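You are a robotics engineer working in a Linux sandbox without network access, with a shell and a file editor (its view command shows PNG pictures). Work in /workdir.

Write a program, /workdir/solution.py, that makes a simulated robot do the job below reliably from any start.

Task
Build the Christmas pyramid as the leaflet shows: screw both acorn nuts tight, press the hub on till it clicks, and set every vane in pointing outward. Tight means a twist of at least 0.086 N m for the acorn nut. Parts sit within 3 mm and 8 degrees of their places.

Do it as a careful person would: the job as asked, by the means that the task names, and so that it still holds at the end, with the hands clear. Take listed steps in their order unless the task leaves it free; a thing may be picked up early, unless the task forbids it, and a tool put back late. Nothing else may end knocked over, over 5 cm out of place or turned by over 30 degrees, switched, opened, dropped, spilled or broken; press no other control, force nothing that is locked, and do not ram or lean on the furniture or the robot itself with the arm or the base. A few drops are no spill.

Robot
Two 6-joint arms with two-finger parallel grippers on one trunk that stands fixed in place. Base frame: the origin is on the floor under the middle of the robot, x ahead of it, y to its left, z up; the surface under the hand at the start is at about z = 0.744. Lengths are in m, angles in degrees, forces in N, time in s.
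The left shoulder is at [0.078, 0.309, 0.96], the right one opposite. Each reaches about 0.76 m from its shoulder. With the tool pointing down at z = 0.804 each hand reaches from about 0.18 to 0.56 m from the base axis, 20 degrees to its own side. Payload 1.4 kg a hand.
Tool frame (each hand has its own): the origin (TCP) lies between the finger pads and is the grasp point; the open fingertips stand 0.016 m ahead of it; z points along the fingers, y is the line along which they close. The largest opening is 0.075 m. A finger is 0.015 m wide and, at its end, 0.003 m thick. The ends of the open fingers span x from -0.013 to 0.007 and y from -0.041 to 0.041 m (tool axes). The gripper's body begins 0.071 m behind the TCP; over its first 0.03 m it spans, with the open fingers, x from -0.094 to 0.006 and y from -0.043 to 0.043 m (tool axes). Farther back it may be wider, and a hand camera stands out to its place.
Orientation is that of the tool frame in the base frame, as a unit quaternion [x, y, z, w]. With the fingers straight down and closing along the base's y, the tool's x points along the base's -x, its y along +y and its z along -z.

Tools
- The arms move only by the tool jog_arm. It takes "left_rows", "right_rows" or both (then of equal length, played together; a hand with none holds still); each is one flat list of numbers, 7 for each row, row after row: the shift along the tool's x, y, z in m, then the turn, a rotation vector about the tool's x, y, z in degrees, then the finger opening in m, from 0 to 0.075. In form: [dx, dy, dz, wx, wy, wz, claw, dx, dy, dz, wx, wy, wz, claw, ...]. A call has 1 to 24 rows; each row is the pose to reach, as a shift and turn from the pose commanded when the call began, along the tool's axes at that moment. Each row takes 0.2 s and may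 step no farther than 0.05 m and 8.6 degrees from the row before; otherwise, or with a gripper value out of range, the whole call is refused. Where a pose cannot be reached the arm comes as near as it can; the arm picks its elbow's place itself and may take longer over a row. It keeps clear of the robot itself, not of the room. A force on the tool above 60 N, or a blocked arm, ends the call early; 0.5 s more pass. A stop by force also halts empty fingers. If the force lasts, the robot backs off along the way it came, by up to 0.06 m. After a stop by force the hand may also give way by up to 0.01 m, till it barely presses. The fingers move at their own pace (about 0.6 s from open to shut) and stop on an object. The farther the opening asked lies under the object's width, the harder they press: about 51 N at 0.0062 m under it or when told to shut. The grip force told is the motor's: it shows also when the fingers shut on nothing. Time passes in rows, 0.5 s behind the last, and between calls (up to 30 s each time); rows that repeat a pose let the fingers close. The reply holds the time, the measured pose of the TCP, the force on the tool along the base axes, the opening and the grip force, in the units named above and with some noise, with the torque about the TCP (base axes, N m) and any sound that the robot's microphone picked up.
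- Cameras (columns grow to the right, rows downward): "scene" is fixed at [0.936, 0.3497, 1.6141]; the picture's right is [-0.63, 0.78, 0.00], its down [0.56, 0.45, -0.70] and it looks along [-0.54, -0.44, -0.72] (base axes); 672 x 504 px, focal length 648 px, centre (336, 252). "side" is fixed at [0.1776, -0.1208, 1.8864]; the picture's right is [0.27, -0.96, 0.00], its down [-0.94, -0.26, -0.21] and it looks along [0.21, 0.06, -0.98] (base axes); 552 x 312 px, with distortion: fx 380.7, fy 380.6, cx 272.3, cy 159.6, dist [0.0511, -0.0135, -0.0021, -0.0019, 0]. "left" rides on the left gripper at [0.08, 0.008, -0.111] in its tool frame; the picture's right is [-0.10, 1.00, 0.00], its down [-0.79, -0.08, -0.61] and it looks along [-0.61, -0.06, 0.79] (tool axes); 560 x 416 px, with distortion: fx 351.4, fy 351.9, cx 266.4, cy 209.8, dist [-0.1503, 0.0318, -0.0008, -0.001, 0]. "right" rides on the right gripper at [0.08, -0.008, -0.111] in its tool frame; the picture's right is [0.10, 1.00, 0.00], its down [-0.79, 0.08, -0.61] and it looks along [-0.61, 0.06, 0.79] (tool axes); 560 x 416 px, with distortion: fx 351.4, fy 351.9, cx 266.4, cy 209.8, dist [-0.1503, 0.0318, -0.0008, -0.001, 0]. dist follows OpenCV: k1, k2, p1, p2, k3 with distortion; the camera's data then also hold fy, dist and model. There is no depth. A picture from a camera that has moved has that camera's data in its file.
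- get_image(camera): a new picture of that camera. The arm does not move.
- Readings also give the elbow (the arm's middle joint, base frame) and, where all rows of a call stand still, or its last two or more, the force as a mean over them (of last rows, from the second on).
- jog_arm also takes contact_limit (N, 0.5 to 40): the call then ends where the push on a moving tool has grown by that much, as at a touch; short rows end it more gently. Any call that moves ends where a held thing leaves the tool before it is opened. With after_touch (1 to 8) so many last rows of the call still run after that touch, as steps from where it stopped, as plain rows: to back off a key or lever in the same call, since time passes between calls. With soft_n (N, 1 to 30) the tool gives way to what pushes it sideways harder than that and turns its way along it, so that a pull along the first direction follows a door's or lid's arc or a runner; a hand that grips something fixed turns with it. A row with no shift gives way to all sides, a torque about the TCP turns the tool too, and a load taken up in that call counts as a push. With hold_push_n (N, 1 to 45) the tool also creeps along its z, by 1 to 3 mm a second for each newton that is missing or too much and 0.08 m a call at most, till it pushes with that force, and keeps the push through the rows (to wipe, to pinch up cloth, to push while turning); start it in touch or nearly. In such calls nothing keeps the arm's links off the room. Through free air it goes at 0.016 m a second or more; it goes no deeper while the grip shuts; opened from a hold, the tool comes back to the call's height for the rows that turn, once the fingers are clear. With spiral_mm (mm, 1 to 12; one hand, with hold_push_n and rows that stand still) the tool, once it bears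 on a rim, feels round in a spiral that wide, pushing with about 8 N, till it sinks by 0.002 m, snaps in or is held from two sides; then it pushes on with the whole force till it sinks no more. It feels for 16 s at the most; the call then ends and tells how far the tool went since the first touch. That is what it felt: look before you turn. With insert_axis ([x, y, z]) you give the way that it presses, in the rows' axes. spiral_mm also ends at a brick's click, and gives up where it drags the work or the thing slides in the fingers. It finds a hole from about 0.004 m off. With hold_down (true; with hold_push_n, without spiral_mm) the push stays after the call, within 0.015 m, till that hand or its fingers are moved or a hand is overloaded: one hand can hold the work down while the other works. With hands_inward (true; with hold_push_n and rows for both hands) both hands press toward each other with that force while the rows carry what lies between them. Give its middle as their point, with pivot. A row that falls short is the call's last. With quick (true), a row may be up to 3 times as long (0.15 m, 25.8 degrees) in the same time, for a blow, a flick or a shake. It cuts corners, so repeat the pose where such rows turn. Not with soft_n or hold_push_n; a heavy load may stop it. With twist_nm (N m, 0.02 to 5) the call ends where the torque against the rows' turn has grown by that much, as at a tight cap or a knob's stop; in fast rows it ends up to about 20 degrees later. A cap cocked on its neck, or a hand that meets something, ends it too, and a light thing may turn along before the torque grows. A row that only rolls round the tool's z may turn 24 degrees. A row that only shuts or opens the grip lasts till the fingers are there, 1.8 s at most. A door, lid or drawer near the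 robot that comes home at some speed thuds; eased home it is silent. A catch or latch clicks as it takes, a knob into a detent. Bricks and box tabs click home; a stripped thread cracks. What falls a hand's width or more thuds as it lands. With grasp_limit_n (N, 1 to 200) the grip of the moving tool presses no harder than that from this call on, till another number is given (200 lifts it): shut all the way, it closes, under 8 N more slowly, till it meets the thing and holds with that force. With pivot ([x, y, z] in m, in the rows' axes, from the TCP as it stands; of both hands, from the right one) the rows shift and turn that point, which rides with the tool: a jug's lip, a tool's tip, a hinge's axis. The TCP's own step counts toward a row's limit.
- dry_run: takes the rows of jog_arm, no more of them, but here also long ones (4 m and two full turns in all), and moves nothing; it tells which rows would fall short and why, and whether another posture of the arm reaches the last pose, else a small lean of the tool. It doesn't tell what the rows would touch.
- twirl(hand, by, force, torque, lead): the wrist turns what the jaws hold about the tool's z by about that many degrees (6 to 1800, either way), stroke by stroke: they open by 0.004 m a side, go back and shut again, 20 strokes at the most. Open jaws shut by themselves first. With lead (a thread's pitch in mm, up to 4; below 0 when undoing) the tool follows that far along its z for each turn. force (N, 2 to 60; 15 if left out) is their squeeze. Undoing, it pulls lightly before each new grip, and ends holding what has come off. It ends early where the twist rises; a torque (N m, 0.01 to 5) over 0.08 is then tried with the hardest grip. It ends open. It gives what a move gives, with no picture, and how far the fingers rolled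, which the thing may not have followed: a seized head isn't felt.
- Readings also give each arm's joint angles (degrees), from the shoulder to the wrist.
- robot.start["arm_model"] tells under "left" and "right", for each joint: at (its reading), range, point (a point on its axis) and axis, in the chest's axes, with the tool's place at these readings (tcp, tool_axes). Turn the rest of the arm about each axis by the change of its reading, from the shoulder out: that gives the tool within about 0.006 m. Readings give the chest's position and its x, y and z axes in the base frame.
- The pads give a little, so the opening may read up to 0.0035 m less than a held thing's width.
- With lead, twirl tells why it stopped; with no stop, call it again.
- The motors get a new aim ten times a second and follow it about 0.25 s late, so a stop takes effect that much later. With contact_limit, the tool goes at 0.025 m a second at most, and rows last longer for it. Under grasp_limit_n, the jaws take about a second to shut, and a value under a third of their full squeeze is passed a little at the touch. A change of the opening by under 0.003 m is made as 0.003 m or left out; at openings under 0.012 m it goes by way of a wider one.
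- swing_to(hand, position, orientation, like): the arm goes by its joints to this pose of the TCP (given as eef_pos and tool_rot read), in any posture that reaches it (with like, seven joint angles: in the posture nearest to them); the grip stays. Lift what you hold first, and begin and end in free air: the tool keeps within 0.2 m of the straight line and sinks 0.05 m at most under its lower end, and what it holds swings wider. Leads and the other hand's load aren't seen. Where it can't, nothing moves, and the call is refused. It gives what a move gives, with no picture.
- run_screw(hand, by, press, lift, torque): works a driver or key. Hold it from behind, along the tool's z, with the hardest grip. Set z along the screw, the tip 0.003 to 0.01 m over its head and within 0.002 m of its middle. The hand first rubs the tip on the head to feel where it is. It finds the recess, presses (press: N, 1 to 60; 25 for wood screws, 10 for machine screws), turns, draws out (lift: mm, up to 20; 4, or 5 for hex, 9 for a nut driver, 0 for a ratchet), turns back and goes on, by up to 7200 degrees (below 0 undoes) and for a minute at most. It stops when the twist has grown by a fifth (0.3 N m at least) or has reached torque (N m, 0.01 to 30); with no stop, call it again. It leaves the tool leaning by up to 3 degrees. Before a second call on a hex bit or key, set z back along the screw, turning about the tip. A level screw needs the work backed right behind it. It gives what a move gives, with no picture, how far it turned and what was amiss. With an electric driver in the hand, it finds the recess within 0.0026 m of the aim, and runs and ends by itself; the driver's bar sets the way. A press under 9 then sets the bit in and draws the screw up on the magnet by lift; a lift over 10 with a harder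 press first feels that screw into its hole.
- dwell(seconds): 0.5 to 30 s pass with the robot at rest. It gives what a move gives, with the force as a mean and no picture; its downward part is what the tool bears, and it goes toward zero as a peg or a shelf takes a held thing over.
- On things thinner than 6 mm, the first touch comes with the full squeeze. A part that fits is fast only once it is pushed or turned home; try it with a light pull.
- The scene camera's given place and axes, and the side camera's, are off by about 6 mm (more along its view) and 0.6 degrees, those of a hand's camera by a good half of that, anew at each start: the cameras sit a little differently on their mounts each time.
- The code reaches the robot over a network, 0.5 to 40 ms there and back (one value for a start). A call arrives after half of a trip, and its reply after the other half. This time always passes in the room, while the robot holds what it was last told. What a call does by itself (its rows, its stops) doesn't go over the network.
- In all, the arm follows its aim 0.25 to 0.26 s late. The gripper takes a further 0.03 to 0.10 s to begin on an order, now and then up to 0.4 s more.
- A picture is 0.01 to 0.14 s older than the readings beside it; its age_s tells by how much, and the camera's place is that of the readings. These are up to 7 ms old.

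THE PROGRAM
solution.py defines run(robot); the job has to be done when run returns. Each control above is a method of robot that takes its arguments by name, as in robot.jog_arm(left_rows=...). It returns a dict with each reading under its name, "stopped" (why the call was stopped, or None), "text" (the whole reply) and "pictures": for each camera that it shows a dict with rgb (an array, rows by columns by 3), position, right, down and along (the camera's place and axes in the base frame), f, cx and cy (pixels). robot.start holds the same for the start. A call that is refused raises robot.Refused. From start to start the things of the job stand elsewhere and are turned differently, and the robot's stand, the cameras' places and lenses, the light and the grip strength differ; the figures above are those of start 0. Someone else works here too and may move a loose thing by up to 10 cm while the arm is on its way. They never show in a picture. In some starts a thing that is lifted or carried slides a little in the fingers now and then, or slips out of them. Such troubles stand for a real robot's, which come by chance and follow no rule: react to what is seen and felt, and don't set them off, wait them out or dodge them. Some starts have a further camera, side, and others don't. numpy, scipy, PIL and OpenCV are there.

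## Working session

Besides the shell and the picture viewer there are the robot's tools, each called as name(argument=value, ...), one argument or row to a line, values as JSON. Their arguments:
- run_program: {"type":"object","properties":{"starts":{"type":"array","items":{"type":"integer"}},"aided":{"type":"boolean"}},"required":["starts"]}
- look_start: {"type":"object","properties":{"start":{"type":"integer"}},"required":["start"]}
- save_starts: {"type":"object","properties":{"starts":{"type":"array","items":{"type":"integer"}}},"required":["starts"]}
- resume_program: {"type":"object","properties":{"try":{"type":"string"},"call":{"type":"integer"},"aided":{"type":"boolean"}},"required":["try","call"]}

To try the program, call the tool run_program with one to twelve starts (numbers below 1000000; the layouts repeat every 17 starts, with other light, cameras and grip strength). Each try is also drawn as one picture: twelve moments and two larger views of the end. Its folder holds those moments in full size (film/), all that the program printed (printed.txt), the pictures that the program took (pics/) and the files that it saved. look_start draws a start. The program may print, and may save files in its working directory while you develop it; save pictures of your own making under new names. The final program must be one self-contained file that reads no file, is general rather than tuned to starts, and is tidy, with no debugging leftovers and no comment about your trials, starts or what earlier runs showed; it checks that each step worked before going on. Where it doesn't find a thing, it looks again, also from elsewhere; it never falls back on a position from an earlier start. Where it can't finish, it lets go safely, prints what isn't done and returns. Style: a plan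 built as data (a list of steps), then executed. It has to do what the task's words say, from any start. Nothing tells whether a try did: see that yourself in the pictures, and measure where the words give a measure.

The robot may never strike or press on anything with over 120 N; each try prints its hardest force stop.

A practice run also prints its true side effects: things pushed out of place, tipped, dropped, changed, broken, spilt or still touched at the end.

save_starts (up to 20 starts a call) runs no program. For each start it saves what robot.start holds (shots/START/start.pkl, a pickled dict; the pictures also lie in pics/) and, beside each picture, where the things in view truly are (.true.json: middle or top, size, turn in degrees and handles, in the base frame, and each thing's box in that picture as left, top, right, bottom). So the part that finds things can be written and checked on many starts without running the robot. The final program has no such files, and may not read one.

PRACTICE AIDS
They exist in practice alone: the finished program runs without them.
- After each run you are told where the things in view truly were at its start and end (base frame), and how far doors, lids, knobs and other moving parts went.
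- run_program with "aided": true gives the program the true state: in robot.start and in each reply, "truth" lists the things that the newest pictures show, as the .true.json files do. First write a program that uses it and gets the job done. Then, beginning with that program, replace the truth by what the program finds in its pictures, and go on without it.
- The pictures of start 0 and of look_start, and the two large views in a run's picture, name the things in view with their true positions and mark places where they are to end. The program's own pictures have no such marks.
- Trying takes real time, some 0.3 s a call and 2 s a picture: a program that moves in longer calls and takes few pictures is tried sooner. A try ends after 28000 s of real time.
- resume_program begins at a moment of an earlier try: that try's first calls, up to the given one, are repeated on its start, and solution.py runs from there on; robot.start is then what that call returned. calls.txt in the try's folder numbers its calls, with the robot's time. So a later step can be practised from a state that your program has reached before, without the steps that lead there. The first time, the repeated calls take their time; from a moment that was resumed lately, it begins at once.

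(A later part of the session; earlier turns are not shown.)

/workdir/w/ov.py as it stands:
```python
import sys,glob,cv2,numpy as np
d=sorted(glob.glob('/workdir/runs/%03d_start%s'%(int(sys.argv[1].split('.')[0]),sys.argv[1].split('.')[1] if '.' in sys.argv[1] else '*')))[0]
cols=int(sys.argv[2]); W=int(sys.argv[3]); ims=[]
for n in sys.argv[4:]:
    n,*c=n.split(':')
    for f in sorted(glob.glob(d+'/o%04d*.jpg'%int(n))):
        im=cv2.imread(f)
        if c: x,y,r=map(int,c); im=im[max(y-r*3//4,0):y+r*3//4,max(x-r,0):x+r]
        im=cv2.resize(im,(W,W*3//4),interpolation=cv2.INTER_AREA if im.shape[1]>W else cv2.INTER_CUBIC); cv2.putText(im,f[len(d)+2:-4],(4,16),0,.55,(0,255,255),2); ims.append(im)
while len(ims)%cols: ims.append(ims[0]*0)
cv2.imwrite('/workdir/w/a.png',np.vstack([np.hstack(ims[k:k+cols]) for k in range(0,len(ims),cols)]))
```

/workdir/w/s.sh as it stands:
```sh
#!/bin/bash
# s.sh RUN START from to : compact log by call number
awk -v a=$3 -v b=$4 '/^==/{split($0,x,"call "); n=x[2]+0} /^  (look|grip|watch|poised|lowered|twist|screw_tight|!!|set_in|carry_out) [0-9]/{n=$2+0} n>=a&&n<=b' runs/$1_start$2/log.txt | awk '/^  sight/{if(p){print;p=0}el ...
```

```bash
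cd /workdir; W=200 bash w/s.sh 055 159 485 740 | head -150
```

```text
 look 485 l q 0.84 [-0.1 -0.1 -0.1 0.1 0 -0.1] base [0.7 0.2 0.6] 
 follow nut [0.2 0.1 0.1 0 0 0] [-0.3 -0.1 134.2]
 grip 487 [-1.1 0.8 0.3 -0.1 0 -0.1] w 21.6
 twist 488 j6 69.2 w 21.7
 twist 489 j6 66.3 w 21.7
 twist 490 j6 63.1 w 21.7
 twist 491 j6 60.3 w 21.7
 twist 492 j6 57.1 w 21.6
 twist 493 j6 54.4 w 21.6
 twist 494 j6 51.7 w 21.6
 twist 495 j6 48.6 w 21.6
 twist 496 j6 46.6 w 21.6
 twist 497 j6 44.0 w 21.6
 twist 498 j6 41.6 w 21.6
 twist 499 j6 39.4 w 21.6
 twist 500 j6 37.4 w 21.6
 twist 501 j6 35.1 w 21.6
 twist 502 j6 33.2 w 21.6
 twist 503 j6 31.2 w 21.6
 twist 504 j6 29.5 w 21.6
 twist 505 j6 29.6 w 21.6
== set in nut attempt 0 call 509 t 1125
 choose take nut L pose 0 grip 0 yaw 0 lean -180 cost inf
 choose take nut L pose 0 grip 0 yaw 0 lean -180 cost inf
 look 512 l q 0.70 [0.4 0.2 -1.1 0 -0.1 0] base [0 0 0] 
 inspect nut [98. 443. -11.] tilt 0
 look 516 l q 0.85 [0.5 -0.4 0.8 0 -0.1 0] base [0 0 0] 
 look 518 l q 0.82 [-1.2 0.8 -0.7 0.1 0.2 -0.1] base [0 0 0] 
 examine 0.79 nut [96. 428. -11.] tilt 0
 choose take nut L pose 0 grip 0 yaw 315 lean 42 cost 2.0
 look 520 l q 0.76 [0.9 -0.1 0.3 0.1 0 0.1] base [0 0 0] 
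 pick nut q 0.81 69 [-0.8 0.2 -0.1 0 0.1 0]
 jaws 523 w 22.0
 grip 523 [-0.9 -0.5 -1. -0.1 0.1 0.4] w 22.0
 watch 528 2 angle 76 dist 309
 look 529 r q 0.79 [-0.3 0.3 -0.2 0 -0.2 0] base [-0.3 0.1 -0.4] 
 look 530 l q 0.82 [0.8 -1.9 5.5 -0.6 -0.6 0.2] base [-0.3 -0.7 0] 
 follow pillar [-0.2 0.1 -0.2 0.1 0 0] [-0.2 -73.9 5.8]
 sight nut q 0.81 51 [-0.4 0 1. 0.1 -3. -0.1] 0.53/11 0.86/40
 poised 533 [0.2 -0.3 0.5 -0.2 -0.1 0.1]
 lowered 536 False [1.9 -1.3 6.5 -0.7 -0.9 -0.1] w 22.0
 look 538 r q 0.68 [0.3 0.1 -0.2 0 0.1 0] base [0.3 0.8 -0.2] 
 look 539 l q 0.62 [-0.3 -0.7 -9. 0.6 -0.1 0.4] base [-0.3 -1.8 -0.2] 
 follow pillar [0.2 -0.3 1.7 -0.1 0.9 0] [0 -74.2 7.5]
 sight nut q 0.78 70 [-1.2 -0.1 1.4 -0.1 -2.5 0.1] 0.57/26 0.90/44
 watch 542 2 angle 83 dist 308
 look 543 r q 0.65 [-0.2 0.7 -0.1 0.1 0.2 0.1] base [0.1 0.5 0] 
 look 544 l q 0.72 [0.8 0.8 1. -0.1 0.3 -0.3] base [-0.1 -1.1 4.6] 
 follow pillar [-0.3 -0.5 -1.3 -1. -1.3 0] [-0.4 -74.6 6.2]
 sight nut q 0.77 55 [-2.4 -0.2 2.5 0.6 -10.7 -0.7] 0.46/16 0.87/39
 watch 548 2 angle 86 dist 308
 look 549 r q 0.68 [0 0.3 -0.1 0 -0.1 0.1] base [0.6 2.3 -4.2] 
 look 550 l q 0.67 [-1. 0 0.4 0 -0.1 -0.1] base [2. -4.3 4.3] 
 follow pillar [-0.1 0.3 -0.5 -0.5 0.1 0] [-0.4 -74.3 5.7]
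 sight nut q 0.71 57 [-4. -0.3 4.6 0.6 -9.1 -0.7] 0.46/21 0.84/36
set in nut: the nut cannot be set down as it is held
 put_down [95. 428. -11.] [0 0 1.]
 look 555 l q 0.65 [-1.2 0.6 1.7 -0.1 0.2 -0.1] base [0 0 0] 
 sight nut q 0.57 35 [-2.6 -0.3 2.4 1. -2.1 -1.2]
== set in nut attempt 1 call 559 t 1241
 inspect nut [95. 428. -11.] tilt 0
 look 561 l q 0.75 [0.5 -0.2 0.3 0 0.1 0.1] base [0 0 0] 
 look 563 l q 0.74 [0 0.5 0.8 0 0.2 -0.2] base [0 0 0] 
 examine 0.48 nut [99. 431. 4.] tilt 129
 examine 0.54 nut [107. 428. 6.] tilt 63
 examine 0.54 nut [107. 428. 5.] tilt 64
 examine 0.44 nut [4. 334. 10] tilt 92
 examine 0.48 nut [89. 419. 13.] tilt 128
 examine 0.51 nut [-48. 497. 5.] tilt 137
 inspect nut [107. 428. 5.] tilt 64
 look 565 l q 0.75 [-0.2 0.2 -1. 0 -0.1 0.2] base [0 0 0] 
 look 567 l q 0.76 [-0.3 -0.1 0.3 0 0 -0.2] base [0 0 0] 
 examine 0.57 nut [105. 430 3.] tilt 37
 examine 0.58 nut [105. 430 3.] tilt 36
 choose take nut L pose 0 grip 0 yaw 0 lean -180 cost inf
 choose take nut L pose 0 grip 0 yaw 0 lean 0 cost 0.7
 choose stopover nut L pose 73 grip 0 yaw 0 lean 0 cost 4.3
 look 569 l q 0.68 [0.4 -1. 0.8 -0.1 -0.1 0.1] base [0 0 0] 
 pick nut q 0.53 68 [-2.6 0.2 -0.1 0.5 2.7 0.5]
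 jaws 573 w 11.3
set in nut: the nut is not between the fingers
== set in nut attempt 2 call 575 t 1298
 inspect nut [102. 430 3.] tilt 34
 look 577 l q 0.76 [0 1.3 -0.9 0.1 0 0.1] base [0 0 0] 
 look 579 l q 0.77 [-0.6 -0.5 0.4 -0.1 0.3 -0.2] base [0 0 0] 
 examine 0.53 nut [106. 441. 2.] tilt 84
 examine 0.56 nut [106. 441. 2.] tilt 84
 examine 0.52 nut [103. 437. 10] tilt 173
 examine 0.49 nut [-29. 526. -5.] tilt 61
 examine 0.46 nut [8. 340 9.] tilt 95
 examine 0.50 nut [2. 346. 16.] tilt 94
 examine 0.55 nut [-49. 504. 4.] tilt 135
 inspect nut [-49. 504. 4.] tilt 135
 look 583 l q 0.67 [0.4 0 -0.1 0 -0.1 0.1] base [0 0 0] 
 look 586 l q 0.00 [0.1 0 0.1 0 0 0] base [0 0 0] LOOK?
 examine 0.47 nut [-37. 490 6.] tilt 135
 examine 0.61 nut [-26. 517. -3.] tilt 50
 choose take nut L pose 0 grip 0 yaw 180 lean 68 cost 2.0
 look 588 l q 0.00 [0 0 0 0 0 0] base [0 0 0] LOOK?
 pick nut q 0.71 92 [0 0.1 -0.3 1.8 1. -2.]
 jaws 592 w 22.5
 grip 592 [2.8 0.7 4. 0.1 -0.4 0] w 22.5
 watch 595 1 angle 42 dist 141
 look 596 l q 0.00 [0 0 0 0 0 0] base [0 0 0] LOOK?
 follow pillar [0.4 0.3 0.3 1.5 0.3 0] [0 -74. 6.]
 sight nut q 0.77 84 [0.3 1.4 2.9 -2.6 -5.1 9.5]
 !! 598 jog_arm ['heard: thud', 'stopped in row 8 (left hand): the held thing left the tool; the commanded pose is now the measured one']
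set in nut: the nut slipped out of the fingers
== set in nut attempt 3 call 601 t 1365
 inspect nut [9. -77. 167.] tilt 1
 look 607 r q 0.50 [-0.7 -0.5 0.1 0 -0.3 0.1] base [-5.3 -6.6 -4.4] 
 look 609 r q 0.56 [0.8 0.3 0.6 0 0.2 -0.1] base [-2.6 -0.6 -5.2] 
 look 611 r q 0.70 [-0.1 0.1 -0.8 -0.1 0.1 0] base [0.7 0.4 0.2] 
 still_there vane q 0.43 103 [-0.2 -0.5 0.2 0.3 -0.3 -5.7]
 look 613 r q 0.52 [-0.5 0.4 0 0 0 0.2] base [0.2 0.1 0.2] 
 look 615 r q 0.74 [1.1 -0.1 0 0 -0.2 -0.2] base [0.2 0.1 -0.1] 
 look 617 r q 0.73 [0 -0.3 0.7 -0.1 0 0.1] base [0 -0.1 -0.2] 
 look 619 r q 0.78 [-0.1 1. -0.7 0.1 0.1 0.1] base [0.1 0.4 0] 
 examine 0.56 nut [-77. -76. 29.] tilt 47
 inspect nut [-77. -76. 29.] tilt 47
 still_there vane q 0.43 114 [-0.4 -0.3 -0.8 -0.1 -1.4 -5.1]
 look 621 r q 0.58 [-0.6 -0.4 0.2 0 0 -0.2] base [-0.2 -0.2 0] 
 still_there vane q 0.39 119 [0.3 -0.4 0.5 0.9 0.6 -5.5]
 look 623 r q 0.56 [0.3 -0.2 -0.3 0 0 0] base [0.1 -0.1 0.1] DOUBT vane
 examine 0.68 nut [-73. -77. 41.] tilt 95
 examine 0.69 nut [-73. -77. 41.] tilt 92
 inspect vane [5. -180 10] tilt 0
 look 625 r q 0.59 [0.2 0 0.4 0 0 0.1] base [-0.3 -0.1 -0.3] 
 look 627 r q 0.73 [0.4 0.6 0.5 0 -0.1 0.1] base [0 0.2 0.2] 
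 examine 0.56 vane [5. -181. 10] tilt 0
 examine 0.46 vane [-29. -117. 43.] tilt 35
 choose take nut R pose 0 grip 0 yaw 0 lean -58 cost 2.2
 still_there vane q 0.31 133 [-0.2 0.6 -0.1 0.8 0.4 -0.2]
 look 630 r q 0.63 [-0.2 -1.2 -0.2 0.1 0 -0.1] base [0.3 -0.1 0] DOUBT vane
 pick nut q 0.84 66 [0 -0.5 -0.2 -1.3 1.2 0.3]
 jaws 633 w 22.0
 grip 633 [-0.1 0.6 0.4 0 0.1 0] w 22.0
 watch 638 2 angle 87 dist 246
 look 639 l q 0.55 [3. 1.6 0.8 -0.1 0.2 -0.1] base [-0.7 -0.4 0.2] 
 look 640 r q 0.51 [1. 0.3 -0.6 0 0.4 0.2] base [0 0.1 -0.1] 
 follow pillar [-1.1 0.4 0.1 -0.2 -1.6 0] [-1.1 -73.6 6.1]
 sight nut q 0.83 82 [1.8 0.1 2.4 -0.3 13.4 -0.5] 0.82/33 0.79/49
 watch 645 2 angle 85 dist 248
 look 646 l q 0.57 [-0.5 -0.5 -0.1 0.1 0 -0.1] base [-0.4 -0.2 0.4] 
 look 647 r q 0.61 [-0.1 1.1 0 0 0 0.1] base [0.2 0 -0.4] 
 follow pillar [0.7 -0.1 0.3 0.2 2.3 0] [-0.4 -73.7 6.4]
 sight nut q 0.77 64 [2.4 0.4 1.5 -0.2 15.7 -0.5] 0.84/31 0.67/33
 watch 652 2 angle 61 dist 309
 look 653 l q 0.58 [-2. -1.5 -0.7 -0.1 -0.3 0.3] base [0.3 -0.1 -0.1] 
 look 654 r q 0.73 [-0.4 -0.8 0.6 -0.2 -0.4 0] base [0 0 0.2] 
```

View /workdir/runs/055_start159/film.png

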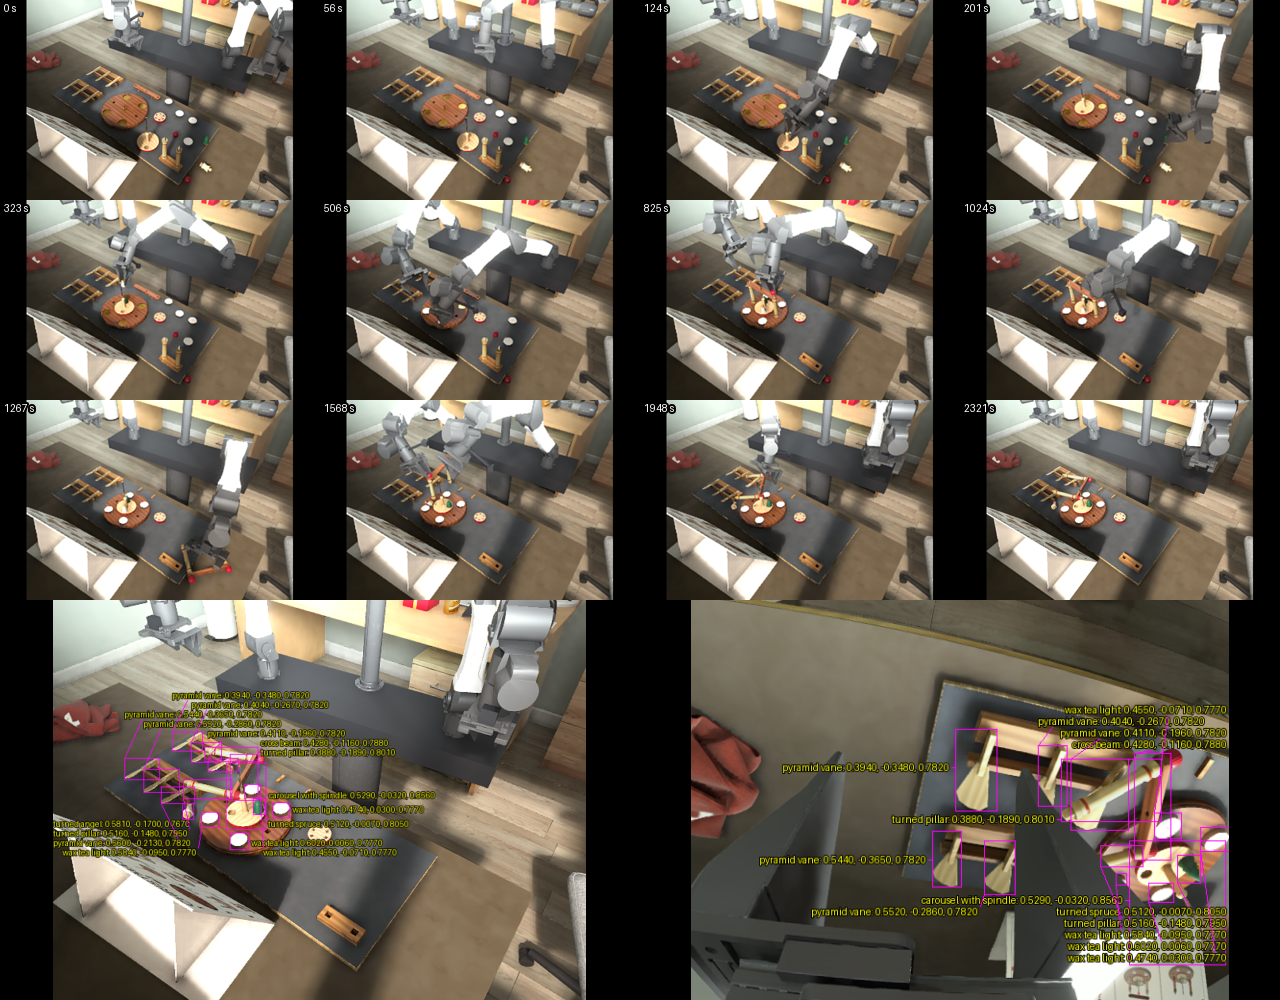

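```bash
cd /workdir; cat src/85_handle.py
```

```text
# ---------------------------------------------------------------------------
# Taking parts up, setting them in and putting them down.
# ---------------------------------------------------------------------------

# A way to hold a part: the hand, the grip, and the tool's pose in the part's frame.
Hold = namedtuple("Hold", "hand grip tool")
HOVER, LIFT, SHOVE, SHUT = 12 * MM, 28 * MM, 25 * MM, 4 * MM


def any_turn(costs, turns):
    """Hold costs if the part may be turned about its axis in so many ways (0: in all)."""
    count = costs.shape[-2]
    return np.min([np.roll(costs, k, axis=-2) for k in range(0, count, count // turns if turns else 1)], axis=0)


def fingertips_at(point):
    """Tool poses, turned and leaning in many ways, that have the lowest corner of the shut fingers at a point."""
    leans = pose(rot(np.outer(np.arange(-49, 50, 7) * DEG, Y)) @ DOWN)
    turns = (spin(np.radians(np.arange(0, 360, 15)))[:, None] @ leans).reshape(-1, 4, 4)
    tips = np.where(turns[:, 2, :1] < 0, [FINGER[0, 1], 0, 15], [FINGER[0, 2], 0, 15]) * MM
    return shift(point) @ turns @ shift(-tips)


class Handler:
    def __init__(self, bench, planner):
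        self.bench, self.planner = bench, planner
        self.hold, self.origin, self.watchers = None, None, []

    # Choosing holds. Costs come by hand, pose, grip, yaw and lean.

    def costs(self, part, wheres, rise=LIFT, wanted=(True, True)):
        return np.array([self.planner.hold_costs(hand, part, wheres, rise, chosen)
                         for hand, chosen in zip(self.bench.hands, wanted)])

    def skewed(self, part):
        """The part's pose, and those that the pads may give it as they close."""
        centre, plugged = at(*part.kind.grips[0].point), part.name in HOLDERS and part.tilt < 10 * DEG
        skews = [tilted(skew) for skew in ((0, 0), *(() if plugged else part.kind.skews))]
        return part.pose @ centre @ skews @ inverse(centre)

    def start_costs(self, part, wanted=(True, True)):
        costs = self.costs(part, self.skewed(part), LIFT, wanted)
        costs[:, 1:] += 0.8
        return costs + part.tried

    def seat_costs(self, part, wheres):
        """Costs of setting the part in, which are higher where the hand's camera does not see its foot."""
        feet = inverse(holds_on(part.kind)[0] @ self.bench.hands[0].eye)[..., :3, 3]
        costs = self.costs(part, wheres, part.kind.depth * MM + HOVER) + (angle_between(feet, Z) > 28 * DEG)
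        return any_turn(costs, part.kind.turns)

    def cheapest(self, part, costs):
        """The hold with the least cost, and the number of its pose."""
        hand, where, grip, yaw, lean = np.unravel_index(np.argmin(costs), costs.shape)
        return Hold(self.bench.hands[hand], part.kind.grips[grip], holds_on(part.kind)[0][grip, yaw, lean]), where

    def free_spots(self, part):
        """Level places with room for a part: near it, between the arms and before each of them."""
        bench, reach = self.bench, part.shape.radius + 8 * MM
        places = apply(bench.kit.pose, grid((-0.16, 0.12), (-0.15, 0.54), 0.015)).reshape(-1, 3)
        places[:, 2] = bench.floor(places)
        rings = bench.floor(places[:, None] + reach * spin(np.arange(12) * np.pi / 6)[:, :3, 0])
        places = places[(np.ptp(rings, axis=1) < MM) & (places[:, 2] < bench.kit.position[2] + MM)]
        crowd = np.vstack([apply(other.pose, other.dots) for other in bench.parts if other is not part]
                          + [apply(bench.kit.pose, np.array(RACK_PEGS + STAND_HOLES + BATTEN_ENDS) * MM)])
        room = norm((places[:, None] - crowd)[..., :2]).min(axis=1) - reach
        places, room, spots = places[room > 8 * MM], room[room > 8 * MM], []
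        feet = [hand.arm.foot for hand in bench.hands]
        nearest = min(feet, key=lambda foot: norm(foot - part.position))
        anchors = [part.position, np.mean(feet, axis=0) + 0.2 * X, nearest + 0.42 * X]
        for anchor in anchors + [foot + 0.3 * X for foot in feet]:
            if len(places):
                spots.append(places[np.argmin(norm((places - anchor)[:, :2]) - 2 * np.minimum(room, 0.05))])
                apart = norm(places - spots[-1]) > 0.05
                places, room = places[apart], room[apart]
        return spots

    def resting_places(self, part):
        """Poses in which the part can be let go, and for each the number of the one in which it comes to rest."""
        bench, kind, yaws = self.bench, part.kind, spin(np.radians(np.arange(0, 360, 30)))
        wheres = [bench.kit.pose @ at(*place) for place in HOLDERS.get(part.name, ())]
        wheres = [hole for hole in wheres if all(norm(other.position - hole[:3, 3]) > 20 * MM for other in bench.parts)]
        turns, tipped = [] if wheres else list(yaws if kind.turns else yaws[:1]), []
        if part.tilt > 10 * DEG:
            turns += [yaw @ tilted(rest) for rest in kind.rests[:kind.stops] for yaw in yaws]
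            tipped = list(yaws @ tilted(kind.settle)) if kind.settle else []
        for x, y, _ in STAND_HOLES:
            nest = bench.kit.pose @ at(x, y, STAND_TOP + kind.patch.radius - 0.5)
            if all(norm(other.position - nest[:3, 3]) > 30 * MM for other in bench.parts):
                wheres += [nest @ yaw @ tilted((0, tilt)) @ inverse(at(*kind.patch.point))
                           for tilt in kind.nests for yaw in yaws]
        rests = list(range(len(wheres)))
        for spot in self.free_spots(part):
            rests += list(len(wheres) + np.r_[np.arange(len(turns)), np.arange(len(tipped)) * bool(kind.turns)])
            wheres += [bench.landed(part.shape, shift(spot) @ turn @ shift(-part.shape.centre))
                       for turn in turns + tipped]
        return np.array(wheres), rests

    def stopover(self, part, ends):
        """The hold and the pose to put the part down in that begin the best way to the seat, if there is one."""
        wheres, rests = self.resting_places(part)
        if not rests:
            raise Trouble(f"there is no room to put the {part.name} down")
        kind, slants = part.kind, (wheres[:, None, None, None] @ holds_on(part.kind)[0])[..., 2, 1]
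        steady = (np.abs(slants) < 0.01) | (part.name == "vane")
        unturned = self.costs(part, wheres, wanted=(steady, steady))
        there, onward = unturned if kind.turns == 1 else any_turn(unturned, 0), ends
        for _ in range(3):
            stops = there + 1.5 + (there + onward).min(axis=(0, 2, 3, 4), keepdims=True)[:, rests]
            onward = np.minimum(ends, stops.min(axis=1, keepdims=True))
        costs = self.start_costs(part).min(axis=1, keepdims=True) + stops
        if costs.min() == np.inf:
            return None, None
        hand, index, grip, yaw, lean = np.unravel_index(np.argmin(costs), costs.shape)
        turn = kind.yaws[np.argmin(unturned[hand, index, grip, :, lean])] - kind.yaws[yaw] if kind.turns > 1 else 0
        return self.cheapest(part, costs)[0], wheres[index] @ spin(turn * DEG)

    def shove(self, part):
        """Pushes a part that cannot be gripped where it lies a little way, to where there is more room."""
        bench, planner, options = self.bench, self.planner, []
        dots, corners = apply(part.pose, part.dots), apply(part.pose, part.shape.corners) - part.middle
        others = [thing for thing in bench.things if thing is not part]
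        for way in spin(np.arange(12) * np.pi / 6)[:, :3, 0]:
            if way @ bench.kit.pose[:3, 0] < 0 and apply(inverse(bench.kit.pose), part.middle)[0] < -140 * MM:
                continue
            track = dots + 3 * MM * Z + np.linspace(0.3, 1, 4)[:, None, None] * SHOVE * way
            onward = self.costs(part, [bench.landed(part.shape, shift(SHOVE * way) @ part.pose)]).min()
            if onward == np.inf or planner.gaps_to(others, track, 0.0).min() < 0:
                continue
            point = part.middle + way * (np.min(corners @ way) - 7 * MM)
            point[2] = max(point[2] - 3 * MM, bench.floor(point) + 3 * MM)
            tools, stroke = fingertips_at(point), shift((SHOVE + 3 * MM) * way)
            for hand in bench.hands:
                costs = planner.costs(hand, tools, SHUT)
                for stage in (shift(LIFT * Z), stroke):
                    costs[costs < np.inf] += planner.costs(hand, stage @ tools[costs < np.inf], SHUT, part)
                options.append((onward + costs.min() / 3, hand, tools[np.argmin(costs)], stroke))
        cost, hand, tool, stroke = min(options, key=lambda option: option[0], default=[np.inf] * 4)
        part.sure = False
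        if cost == np.inf:
            raise Cramped(f"the {part.name} cannot be taken where it lies")
        hand.opening = SHUT
        planner.go(hand, shift(LIFT * Z) @ tool)
        bench.look(hand)
        hand.glide(shift(LIFT * Z) @ tool, tool, stroke @ tool, shift(LIFT * Z) @ stroke @ tool, step=3 * MM)
        part.come_loose()
        part.local = stroke @ part.local

    # Gripping and letting go.

    def reach_for(self, part, hold):
        """Brings the open fingers before a part, and gives the view from there, as a list."""
        hold.hand.opening = hold.grip.opening * MM
        self.planner.go(hold.hand, part.pose @ hold.tool @ at(0, 0, -hold.grip.back))
        return [self.bench.look(hold.hand)]

    def close_on(self, part, hold, squeeze):
        hand, tool = hold.hand, part.pose @ hold.tool
        self.hold, self.origin, self.watchers = hold, part.pose, [hand]
        hand.glide(tool @ at(0, 0, -hold.grip.back), tool @ at(0, 0, -6), free=True)
        hand.glide(tool, step=2 * MM)
        self.squeeze(part, squeeze)

    def squeeze(self, part, force):
        """Shuts the fingers. If they stop too wide, as on what the part lies on, they try again a little higher."""
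        hand, grip, tool = self.hold.hand, self.hold.grip, self.hold.hand.pose
        least, most = (grip.width - 1 + np.array([-1, 1]) * (2.2 + 0.06 * grip.width)) * MM
        for rise in (0, 3 * MM, 6 * MM):
            if rise:
                hand.jaws(grip.opening * MM)
                hand.glide(shift(rise * Z) @ tool, step=MM)
            hand.jaws((grip.width - part.kind.dent) * MM, force)
            if hand.width < most:
                break
        if hand.empty or not least < hand.width < most:
            if part.seat is None or part.kind.twist:
                part.come_loose()
            raise Trouble(f"the {part.name} is not between the fingers")

    def pick(self, part, hold, trust):
        """Lifts a loose part. The more trust there is in its place, the poorer its outline may match."""
        hand, before, cov = hold.hand, part.local, part.cov
        this_hold = np.all(holds_on(part.kind)[0] == hold.tool, axis=(-2, -1))
        wanted = [(each is hand) & this_hold for each in self.bench.hands]
        skewed = self.skewed(part)[self.cheapest(part, self.start_costs(part, wanted))[1]]
        part.tried = part.tried + 1.5 * maximum_filter(np.array(wanted), (1, 9, 99, 3))[:, None]
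        across, hold = hold.tool[:3, 1], hold._replace(tool=inverse(part.pose) @ skewed @ hold.tool)
        views = self.reach_for(part, hold)
        fit = self.bench.measure(part, views, cov + spread((2.5, 2.5, 0.3), (0.2, 0.2, 2 * bool(part.kind.folds))))
        if fit.count < 15:
            part.local = before
        elif fit.quality < 0.5 - trust:
            part.local, part.cov, part.sure = before, cov, False
            raise Trouble(f"the {part.name} is not where it was")
        self.close_on(part, hold, part.kind.squeeze)
        part.fix_to(hand.tool)
        hand.held, part.sure = part, False
        centre = apply(part.local, np.array(hold.grip.point) * MM)
        squared = pose(tilt_onto(part.local[:3, :3] @ across, Y), centre * [1, 0, 1])
        part.local = squared @ shift(-centre) @ part.local
        hand.glide(shift(LIFT * Z) @ hand.pose)

    def let_go(self):
        (hand, grip, _), self.hold = self.hold, None
        if hand.held is not None:
            hand.held.fix_to(None)
            hand.held = None
        hand.jaws(grip.opening * MM)
        hand.glide(hand.pose @ at(0, 0, -grip.back), step=6 * MM)
        self.bench.jolt()

    # Carrying and setting in.

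    def carry(self, wheres, rise):
        """Brings the held part above the handiest of these poses. Gives that pose's number."""
        hand, grip, _ = self.hold
        part, count = hand.held, hand.held.kind.turns or 48
        wheres = np.array(wheres)[:, None] @ spin(2 * np.pi * np.arange(count) / count)
        tools = wheres.reshape(-1, 4, 4) @ inverse(part.local)
        above = shift(rise * Z) @ tools
        seated = self.planner.costs(hand, tools, grip.opening * MM, least=-2.5 * MM)
        costs = seated + 8 * tools[:, 2, 1] ** 2 + 0.3 * norm(difference(above, hand.pose)[:, 3:])
        for stage in (above, tools @ at(0, 0, -grip.back)):
            alive = costs < np.inf
            costs[alive] += self.planner.costs(hand, stage[alive], grip.opening * MM, least=-2.5 * MM)
        for turned in range(1, int(part.kind.twist / 360 * count) + 1):
            costs += np.minimum(np.roll(seated.reshape(-1, count), turned, axis=1).ravel(), 5) / 8
        if costs.min() == np.inf:
            raise Cramped(f"the {part.name} cannot be set down as it is held")
        self.planner.go(hand, above[np.argmin(costs)])
        return np.argmin(costs) // count

    def watch(self, tool):
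        """Has the other hand look on from the side, for a hand's own camera is a poor judge of distance."""
        hand, grip, _ = self.hold
        helper, self.watchers = hand.partner, [hand]
        vantage = self.planner.vantage(hand, np.array([tool, tool @ at(0, 0, -grip.back)]))
        if vantage is not None:
            helper.opening, self.watchers = OPEN, [helper, hand]
            with contextlib.suppress(Trouble):
                self.planner.travel(helper, vantage)

    def work_alone(self):
        self.watchers = [self.hold.hand]
        self.planner.park(self.hold.hand.partner)

    def sight(self, host):
        """Finds where the host is, and how the held part sits in the fingers, where it may have slid."""
        part, views, found = self.hold.hand.held, self.bench.looks(self.watchers), []
        before, carried = part.local, lever(part.local[:3, 3] - PAD)
        if part.kind.turns > 1:
            # From so far off, a tenon tells less of its turn than is known already.
            about = np.r_[0, 0, 0, part.local[:3, 2]]
            carried = (np.eye(6) - np.outer(about, about)) @ carried
        self.bench.follow(host, views)
        for cov, tries in ((spread((1.5, 0.5, 1.5), (1.5, 3, 1)), 40), (spread((5, 0.8, 5), (3, 14, 4)), 200)):
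            part.local = before
            fit = self.bench.measure(part, views, carried @ cov @ carried.T, tries)
            found.append((fit.evidence - 0.03 * len(found) * fit.count, part.local))
        _, part.local = max(found + [(0, before)], key=lambda entry: entry[0])

    def poise(self, tool):
        """Comes down to a pose, again and again, till the held part is well in line."""
        hand = self.hold.hand
        for attempt in range(7):
            hand.glide(shift(4 * MM * Z) @ tool, tool, step=2 * MM, free=True)
            miss = hand.held.position - (tool @ hand.held.local)[:3, 3]
            if norm(miss[:2]) < (0.5 + 0.1 * attempt) * MM:
                break

    def lower(self, tool, twists):
        """Lowers the held part bit by bit. Tells whether it got down.

        Where it catches, the hand feels round, and then again after each of these twists about the part's axis.
        """
        hand, part, depth = self.hold.hand, self.hold.hand.held, self.hold.hand.held.kind.depth
        heights = np.linspace(depth - 4.5, -2, int(depth / 6) + 1) if depth > 8 else [-2]
        home, circle = tool @ part.local, np.vstack([spin(np.arange(9) * np.pi / 4)[:, :3, 0], np.zeros(3)])
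        self.bench.jolt()
        for height in np.array(heights) * MM:
            feels = [(1.2 * MM, 0), (2.4 * MM, 0)] + [(1.2 * MM, twist) for twist in twists]
            hand.glide(shift(height * Z) @ tool, step=1.5 * MM)
            while hand.pose[2, 3] - tool[2, 3] > max(height, 0) + 2.5 * MM:
                if not feels:
                    return False
                radius, twist = feels.pop(0)
                part.local = part.local @ spin(twist)
                tool = home @ inverse(part.local)
                hand.glide(*shift(radius * circle + height * Z) @ tool, step=1.5 * MM)
        hand.press(-part.kind.push * Z)
        return True

    def insert(self, seats):
        """Sets the held part into one of these seats, and keeps hold of it."""
        hand, part, kind = self.hold.hand, self.hold.hand.held, self.hold.hand.held.kind
        rise, seat, misses = kind.depth * MM + HOVER, None, 0
        for _ in range(8):
            if seat is None:
                seat = seats[self.carry([seat.pose for seat in seats], rise)]
                self.watch(part.home(seat) @ inverse(part.local))
            self.sight(seat.parent)
            tool = part.home(seat) @ inverse(part.local)
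            way = difference(shift(rise * Z) @ tool, hand.pose)
            room = hand.line(shift(rise * Z) @ tool, tool, 4 * MM)[1].min()
            if norm(way[:3] * [1, 1, 0.5]) > 8 * MM or norm(way[3:]) > 10 * DEG or room < 2 * DEG:
                seat = None
                continue
            # A tenon that misses may be turned: each try sweeps on from the last but one, left and right by turns.
            sweep = (-1) ** misses * 15 * DEG if kind.turns > 1 and misses else 0
            tool = shift(RANDOM.normal(size=3) * [1, 1, 0] * min(0.2 * misses, 1) * MM) @ tool
            self.poise(shift((kind.depth + 4.5) * MM * Z) @ tool)
            if self.lower(tool, [sweep / 3] * 3 if sweep else []) or misses > 2:
                self.sight(seat.parent)
                if part.sits_in(seat, min(0.5 + 0.1 * misses, 0.8) * min(kind.depth, 8)):
                    return seat
            if "other arm" in hand.reply["text"]:
                self.work_alone()
            hand.glide(pose(hand.pose[:3, :3], tool[:3, 3] + rise * Z), step=3 * MM)
            if sweep:
                part.local, seat = part.local @ spin(-misses * sweep), None
            misses += 1
        raise Trouble(f"the {part.name} does not go in")

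    def put_down(self, where):
        hand, part, kit = self.hold.hand, self.hold.hand.held, self.bench.kit
        place = Node(inverse(kit.pose) @ where, parent=kit)
        if part.name in HOLDERS and where[2, 2] > 0.99:
            self.insert([place])
            part.sure = True
        else:
            self.carry([where], LIFT)
            self.watchers = [hand]
            self.sight(kit)
            tool = part.home(place) @ inverse(part.local)
            hand.glide(shift(16 * MM * Z) @ tool, shift(-MM * Z) @ tool, step=2.5 * MM)
        self.let_go()
        part.local, part.cov = part.home(place), spread(1, 1)

    def give_back(self):
        """Frees the fingers. What they hold goes back where it came from: by sight, or else the way it came."""
        if self.hold and self.hold.hand.held:
            with contextlib.suppress(Trouble):
                self.put_down(self.origin)
        if self.hold and self.hold.hand.held:
            tool = self.origin @ self.hold.tool
            self.planner.go(self.hold.hand, shift(LIFT * Z) @ tool)
            self.hold.hand.glide(shift(2 * MM * Z) @ tool, step=2.5 * MM)
        if self.hold:
            self.let_go()

    def wind(self, angle, torque):
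        """Turns the held part on its seat, as far toward this angle as the hand is free."""
        hand, grip, _ = self.hold
        self.work_alone()
        tools = swung(hand.pose, hand.held.position, np.linspace(0, angle, int(abs(angle) / (5 * DEG)) + 2)[1:])
        free = np.maximum.accumulate(self.planner.costs(hand, tools, grip.opening * MM, least=-2.5 * MM)) < np.inf
        if free.any():
            hand.follow(hand.solve(tools[free])[0], twist_nm=torque)
```

```bash
cd /workdir; grep -n "" runs/055_start159/log.txt | sed -n '/poised 533/,/attempt 1 call 559/p' | cut -c1-260 | head -70; cd w; python ov.py 55.159 4 480 529 530 538 539 543 544 549 550
```

```text
413:  poised 533 [ 0.2 -0.3  0.5 -0.2 -0.1  0.1]
414:  lowered 536 False [ 1.9 -1.3  6.5 -0.7 -0.9 -0.1] w 22.0 g 15.8 F [-2.4  2.8 -1.3] T [-0.03 -0.05  0.01]
415:  look 538 r q 0.68 [ 0.3  0.1 -0.2 -0.   0.1 -0. ] base [ 0.3  0.8 -0.2] 
416:  look 539 l q 0.62 [-0.3 -0.7 -9.   0.6 -0.1  0.4] base [-0.3 -1.8 -0.2] 
417:  follow pillar [ 0.2 -0.3  1.7 -0.1  0.9  0. ] [ -0.  -74.2   7.5]
418:  sight nut q 0.76 72 [-0.9 -0.1  1.1 -0.  -1.4 -0. ] 0.55/28 0.89/44
419:  sight nut q 0.78 70 [-1.2 -0.1  1.4 -0.1 -2.5  0.1] 0.57/26 0.90/44
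420:  watch 542 2 angle 83 dist 308
421:  look 543 r q 0.65 [-0.2  0.7 -0.1  0.1  0.2  0.1] base [0.1 0.5 0. ] 
422:  look 544 l q 0.72 [ 0.8  0.8  1.  -0.1  0.3 -0.3] base [-0.1 -1.1  4.6] 
423:  follow pillar [-0.3 -0.5 -1.3 -1.  -1.3  0. ] [ -0.4 -74.6   6.2]
424:  sight nut q 0.74 64 [ 0.5  0.  -0.5 -0.2 -2.5  0.1] 0.46/20 0.85/44
425:  sight nut q 0.77 55 [ -2.4  -0.2   2.5   0.6 -10.7  -0.7] 0.46/16 0.87/39
426:  watch 548 2 angle 86 dist 308
427:  look 549 r q 0.68 [ 0.   0.3 -0.1 -0.  -0.1  0.1] base [ 0.6  2.3 -4.2] 
428:  look 550 l q 0.67 [-1.   0.   0.4  0.  -0.1 -0.1] base [ 2.  -4.3  4.3] 
429:  follow pillar [-0.1  0.3 -0.5 -0.5  0.1 -0. ] [ -0.4 -74.3   5.7]
430:  sight nut q 0.74 67 [-0.3  0.1 -0.  -0.  -2.3  0. ] 0.39/20 0.81/47
431:  sight nut q 0.71 57 [-4.  -0.3  4.6  0.6 -9.1 -0.7] 0.46/21 0.84/36
432:set in nut: the nut cannot be set down as it is held
433: put_down [ 95. 428. -11.] [0. 0. 1.]
434:  look 555 l q 0.65 [-1.2  0.6  1.7 -0.1  0.2 -0.1] base [0. 0. 0.] 
435:  sight nut q 0.55 46 [-0.  -0.1 -0.5  0.2  1.1 -0.1]
436:  sight nut q 0.57 35 [-2.6 -0.3  2.4  1.  -2.1 -1.2]
437:== set in nut attempt 1 call 559 t 1241 wall 1866 cpu 97
```

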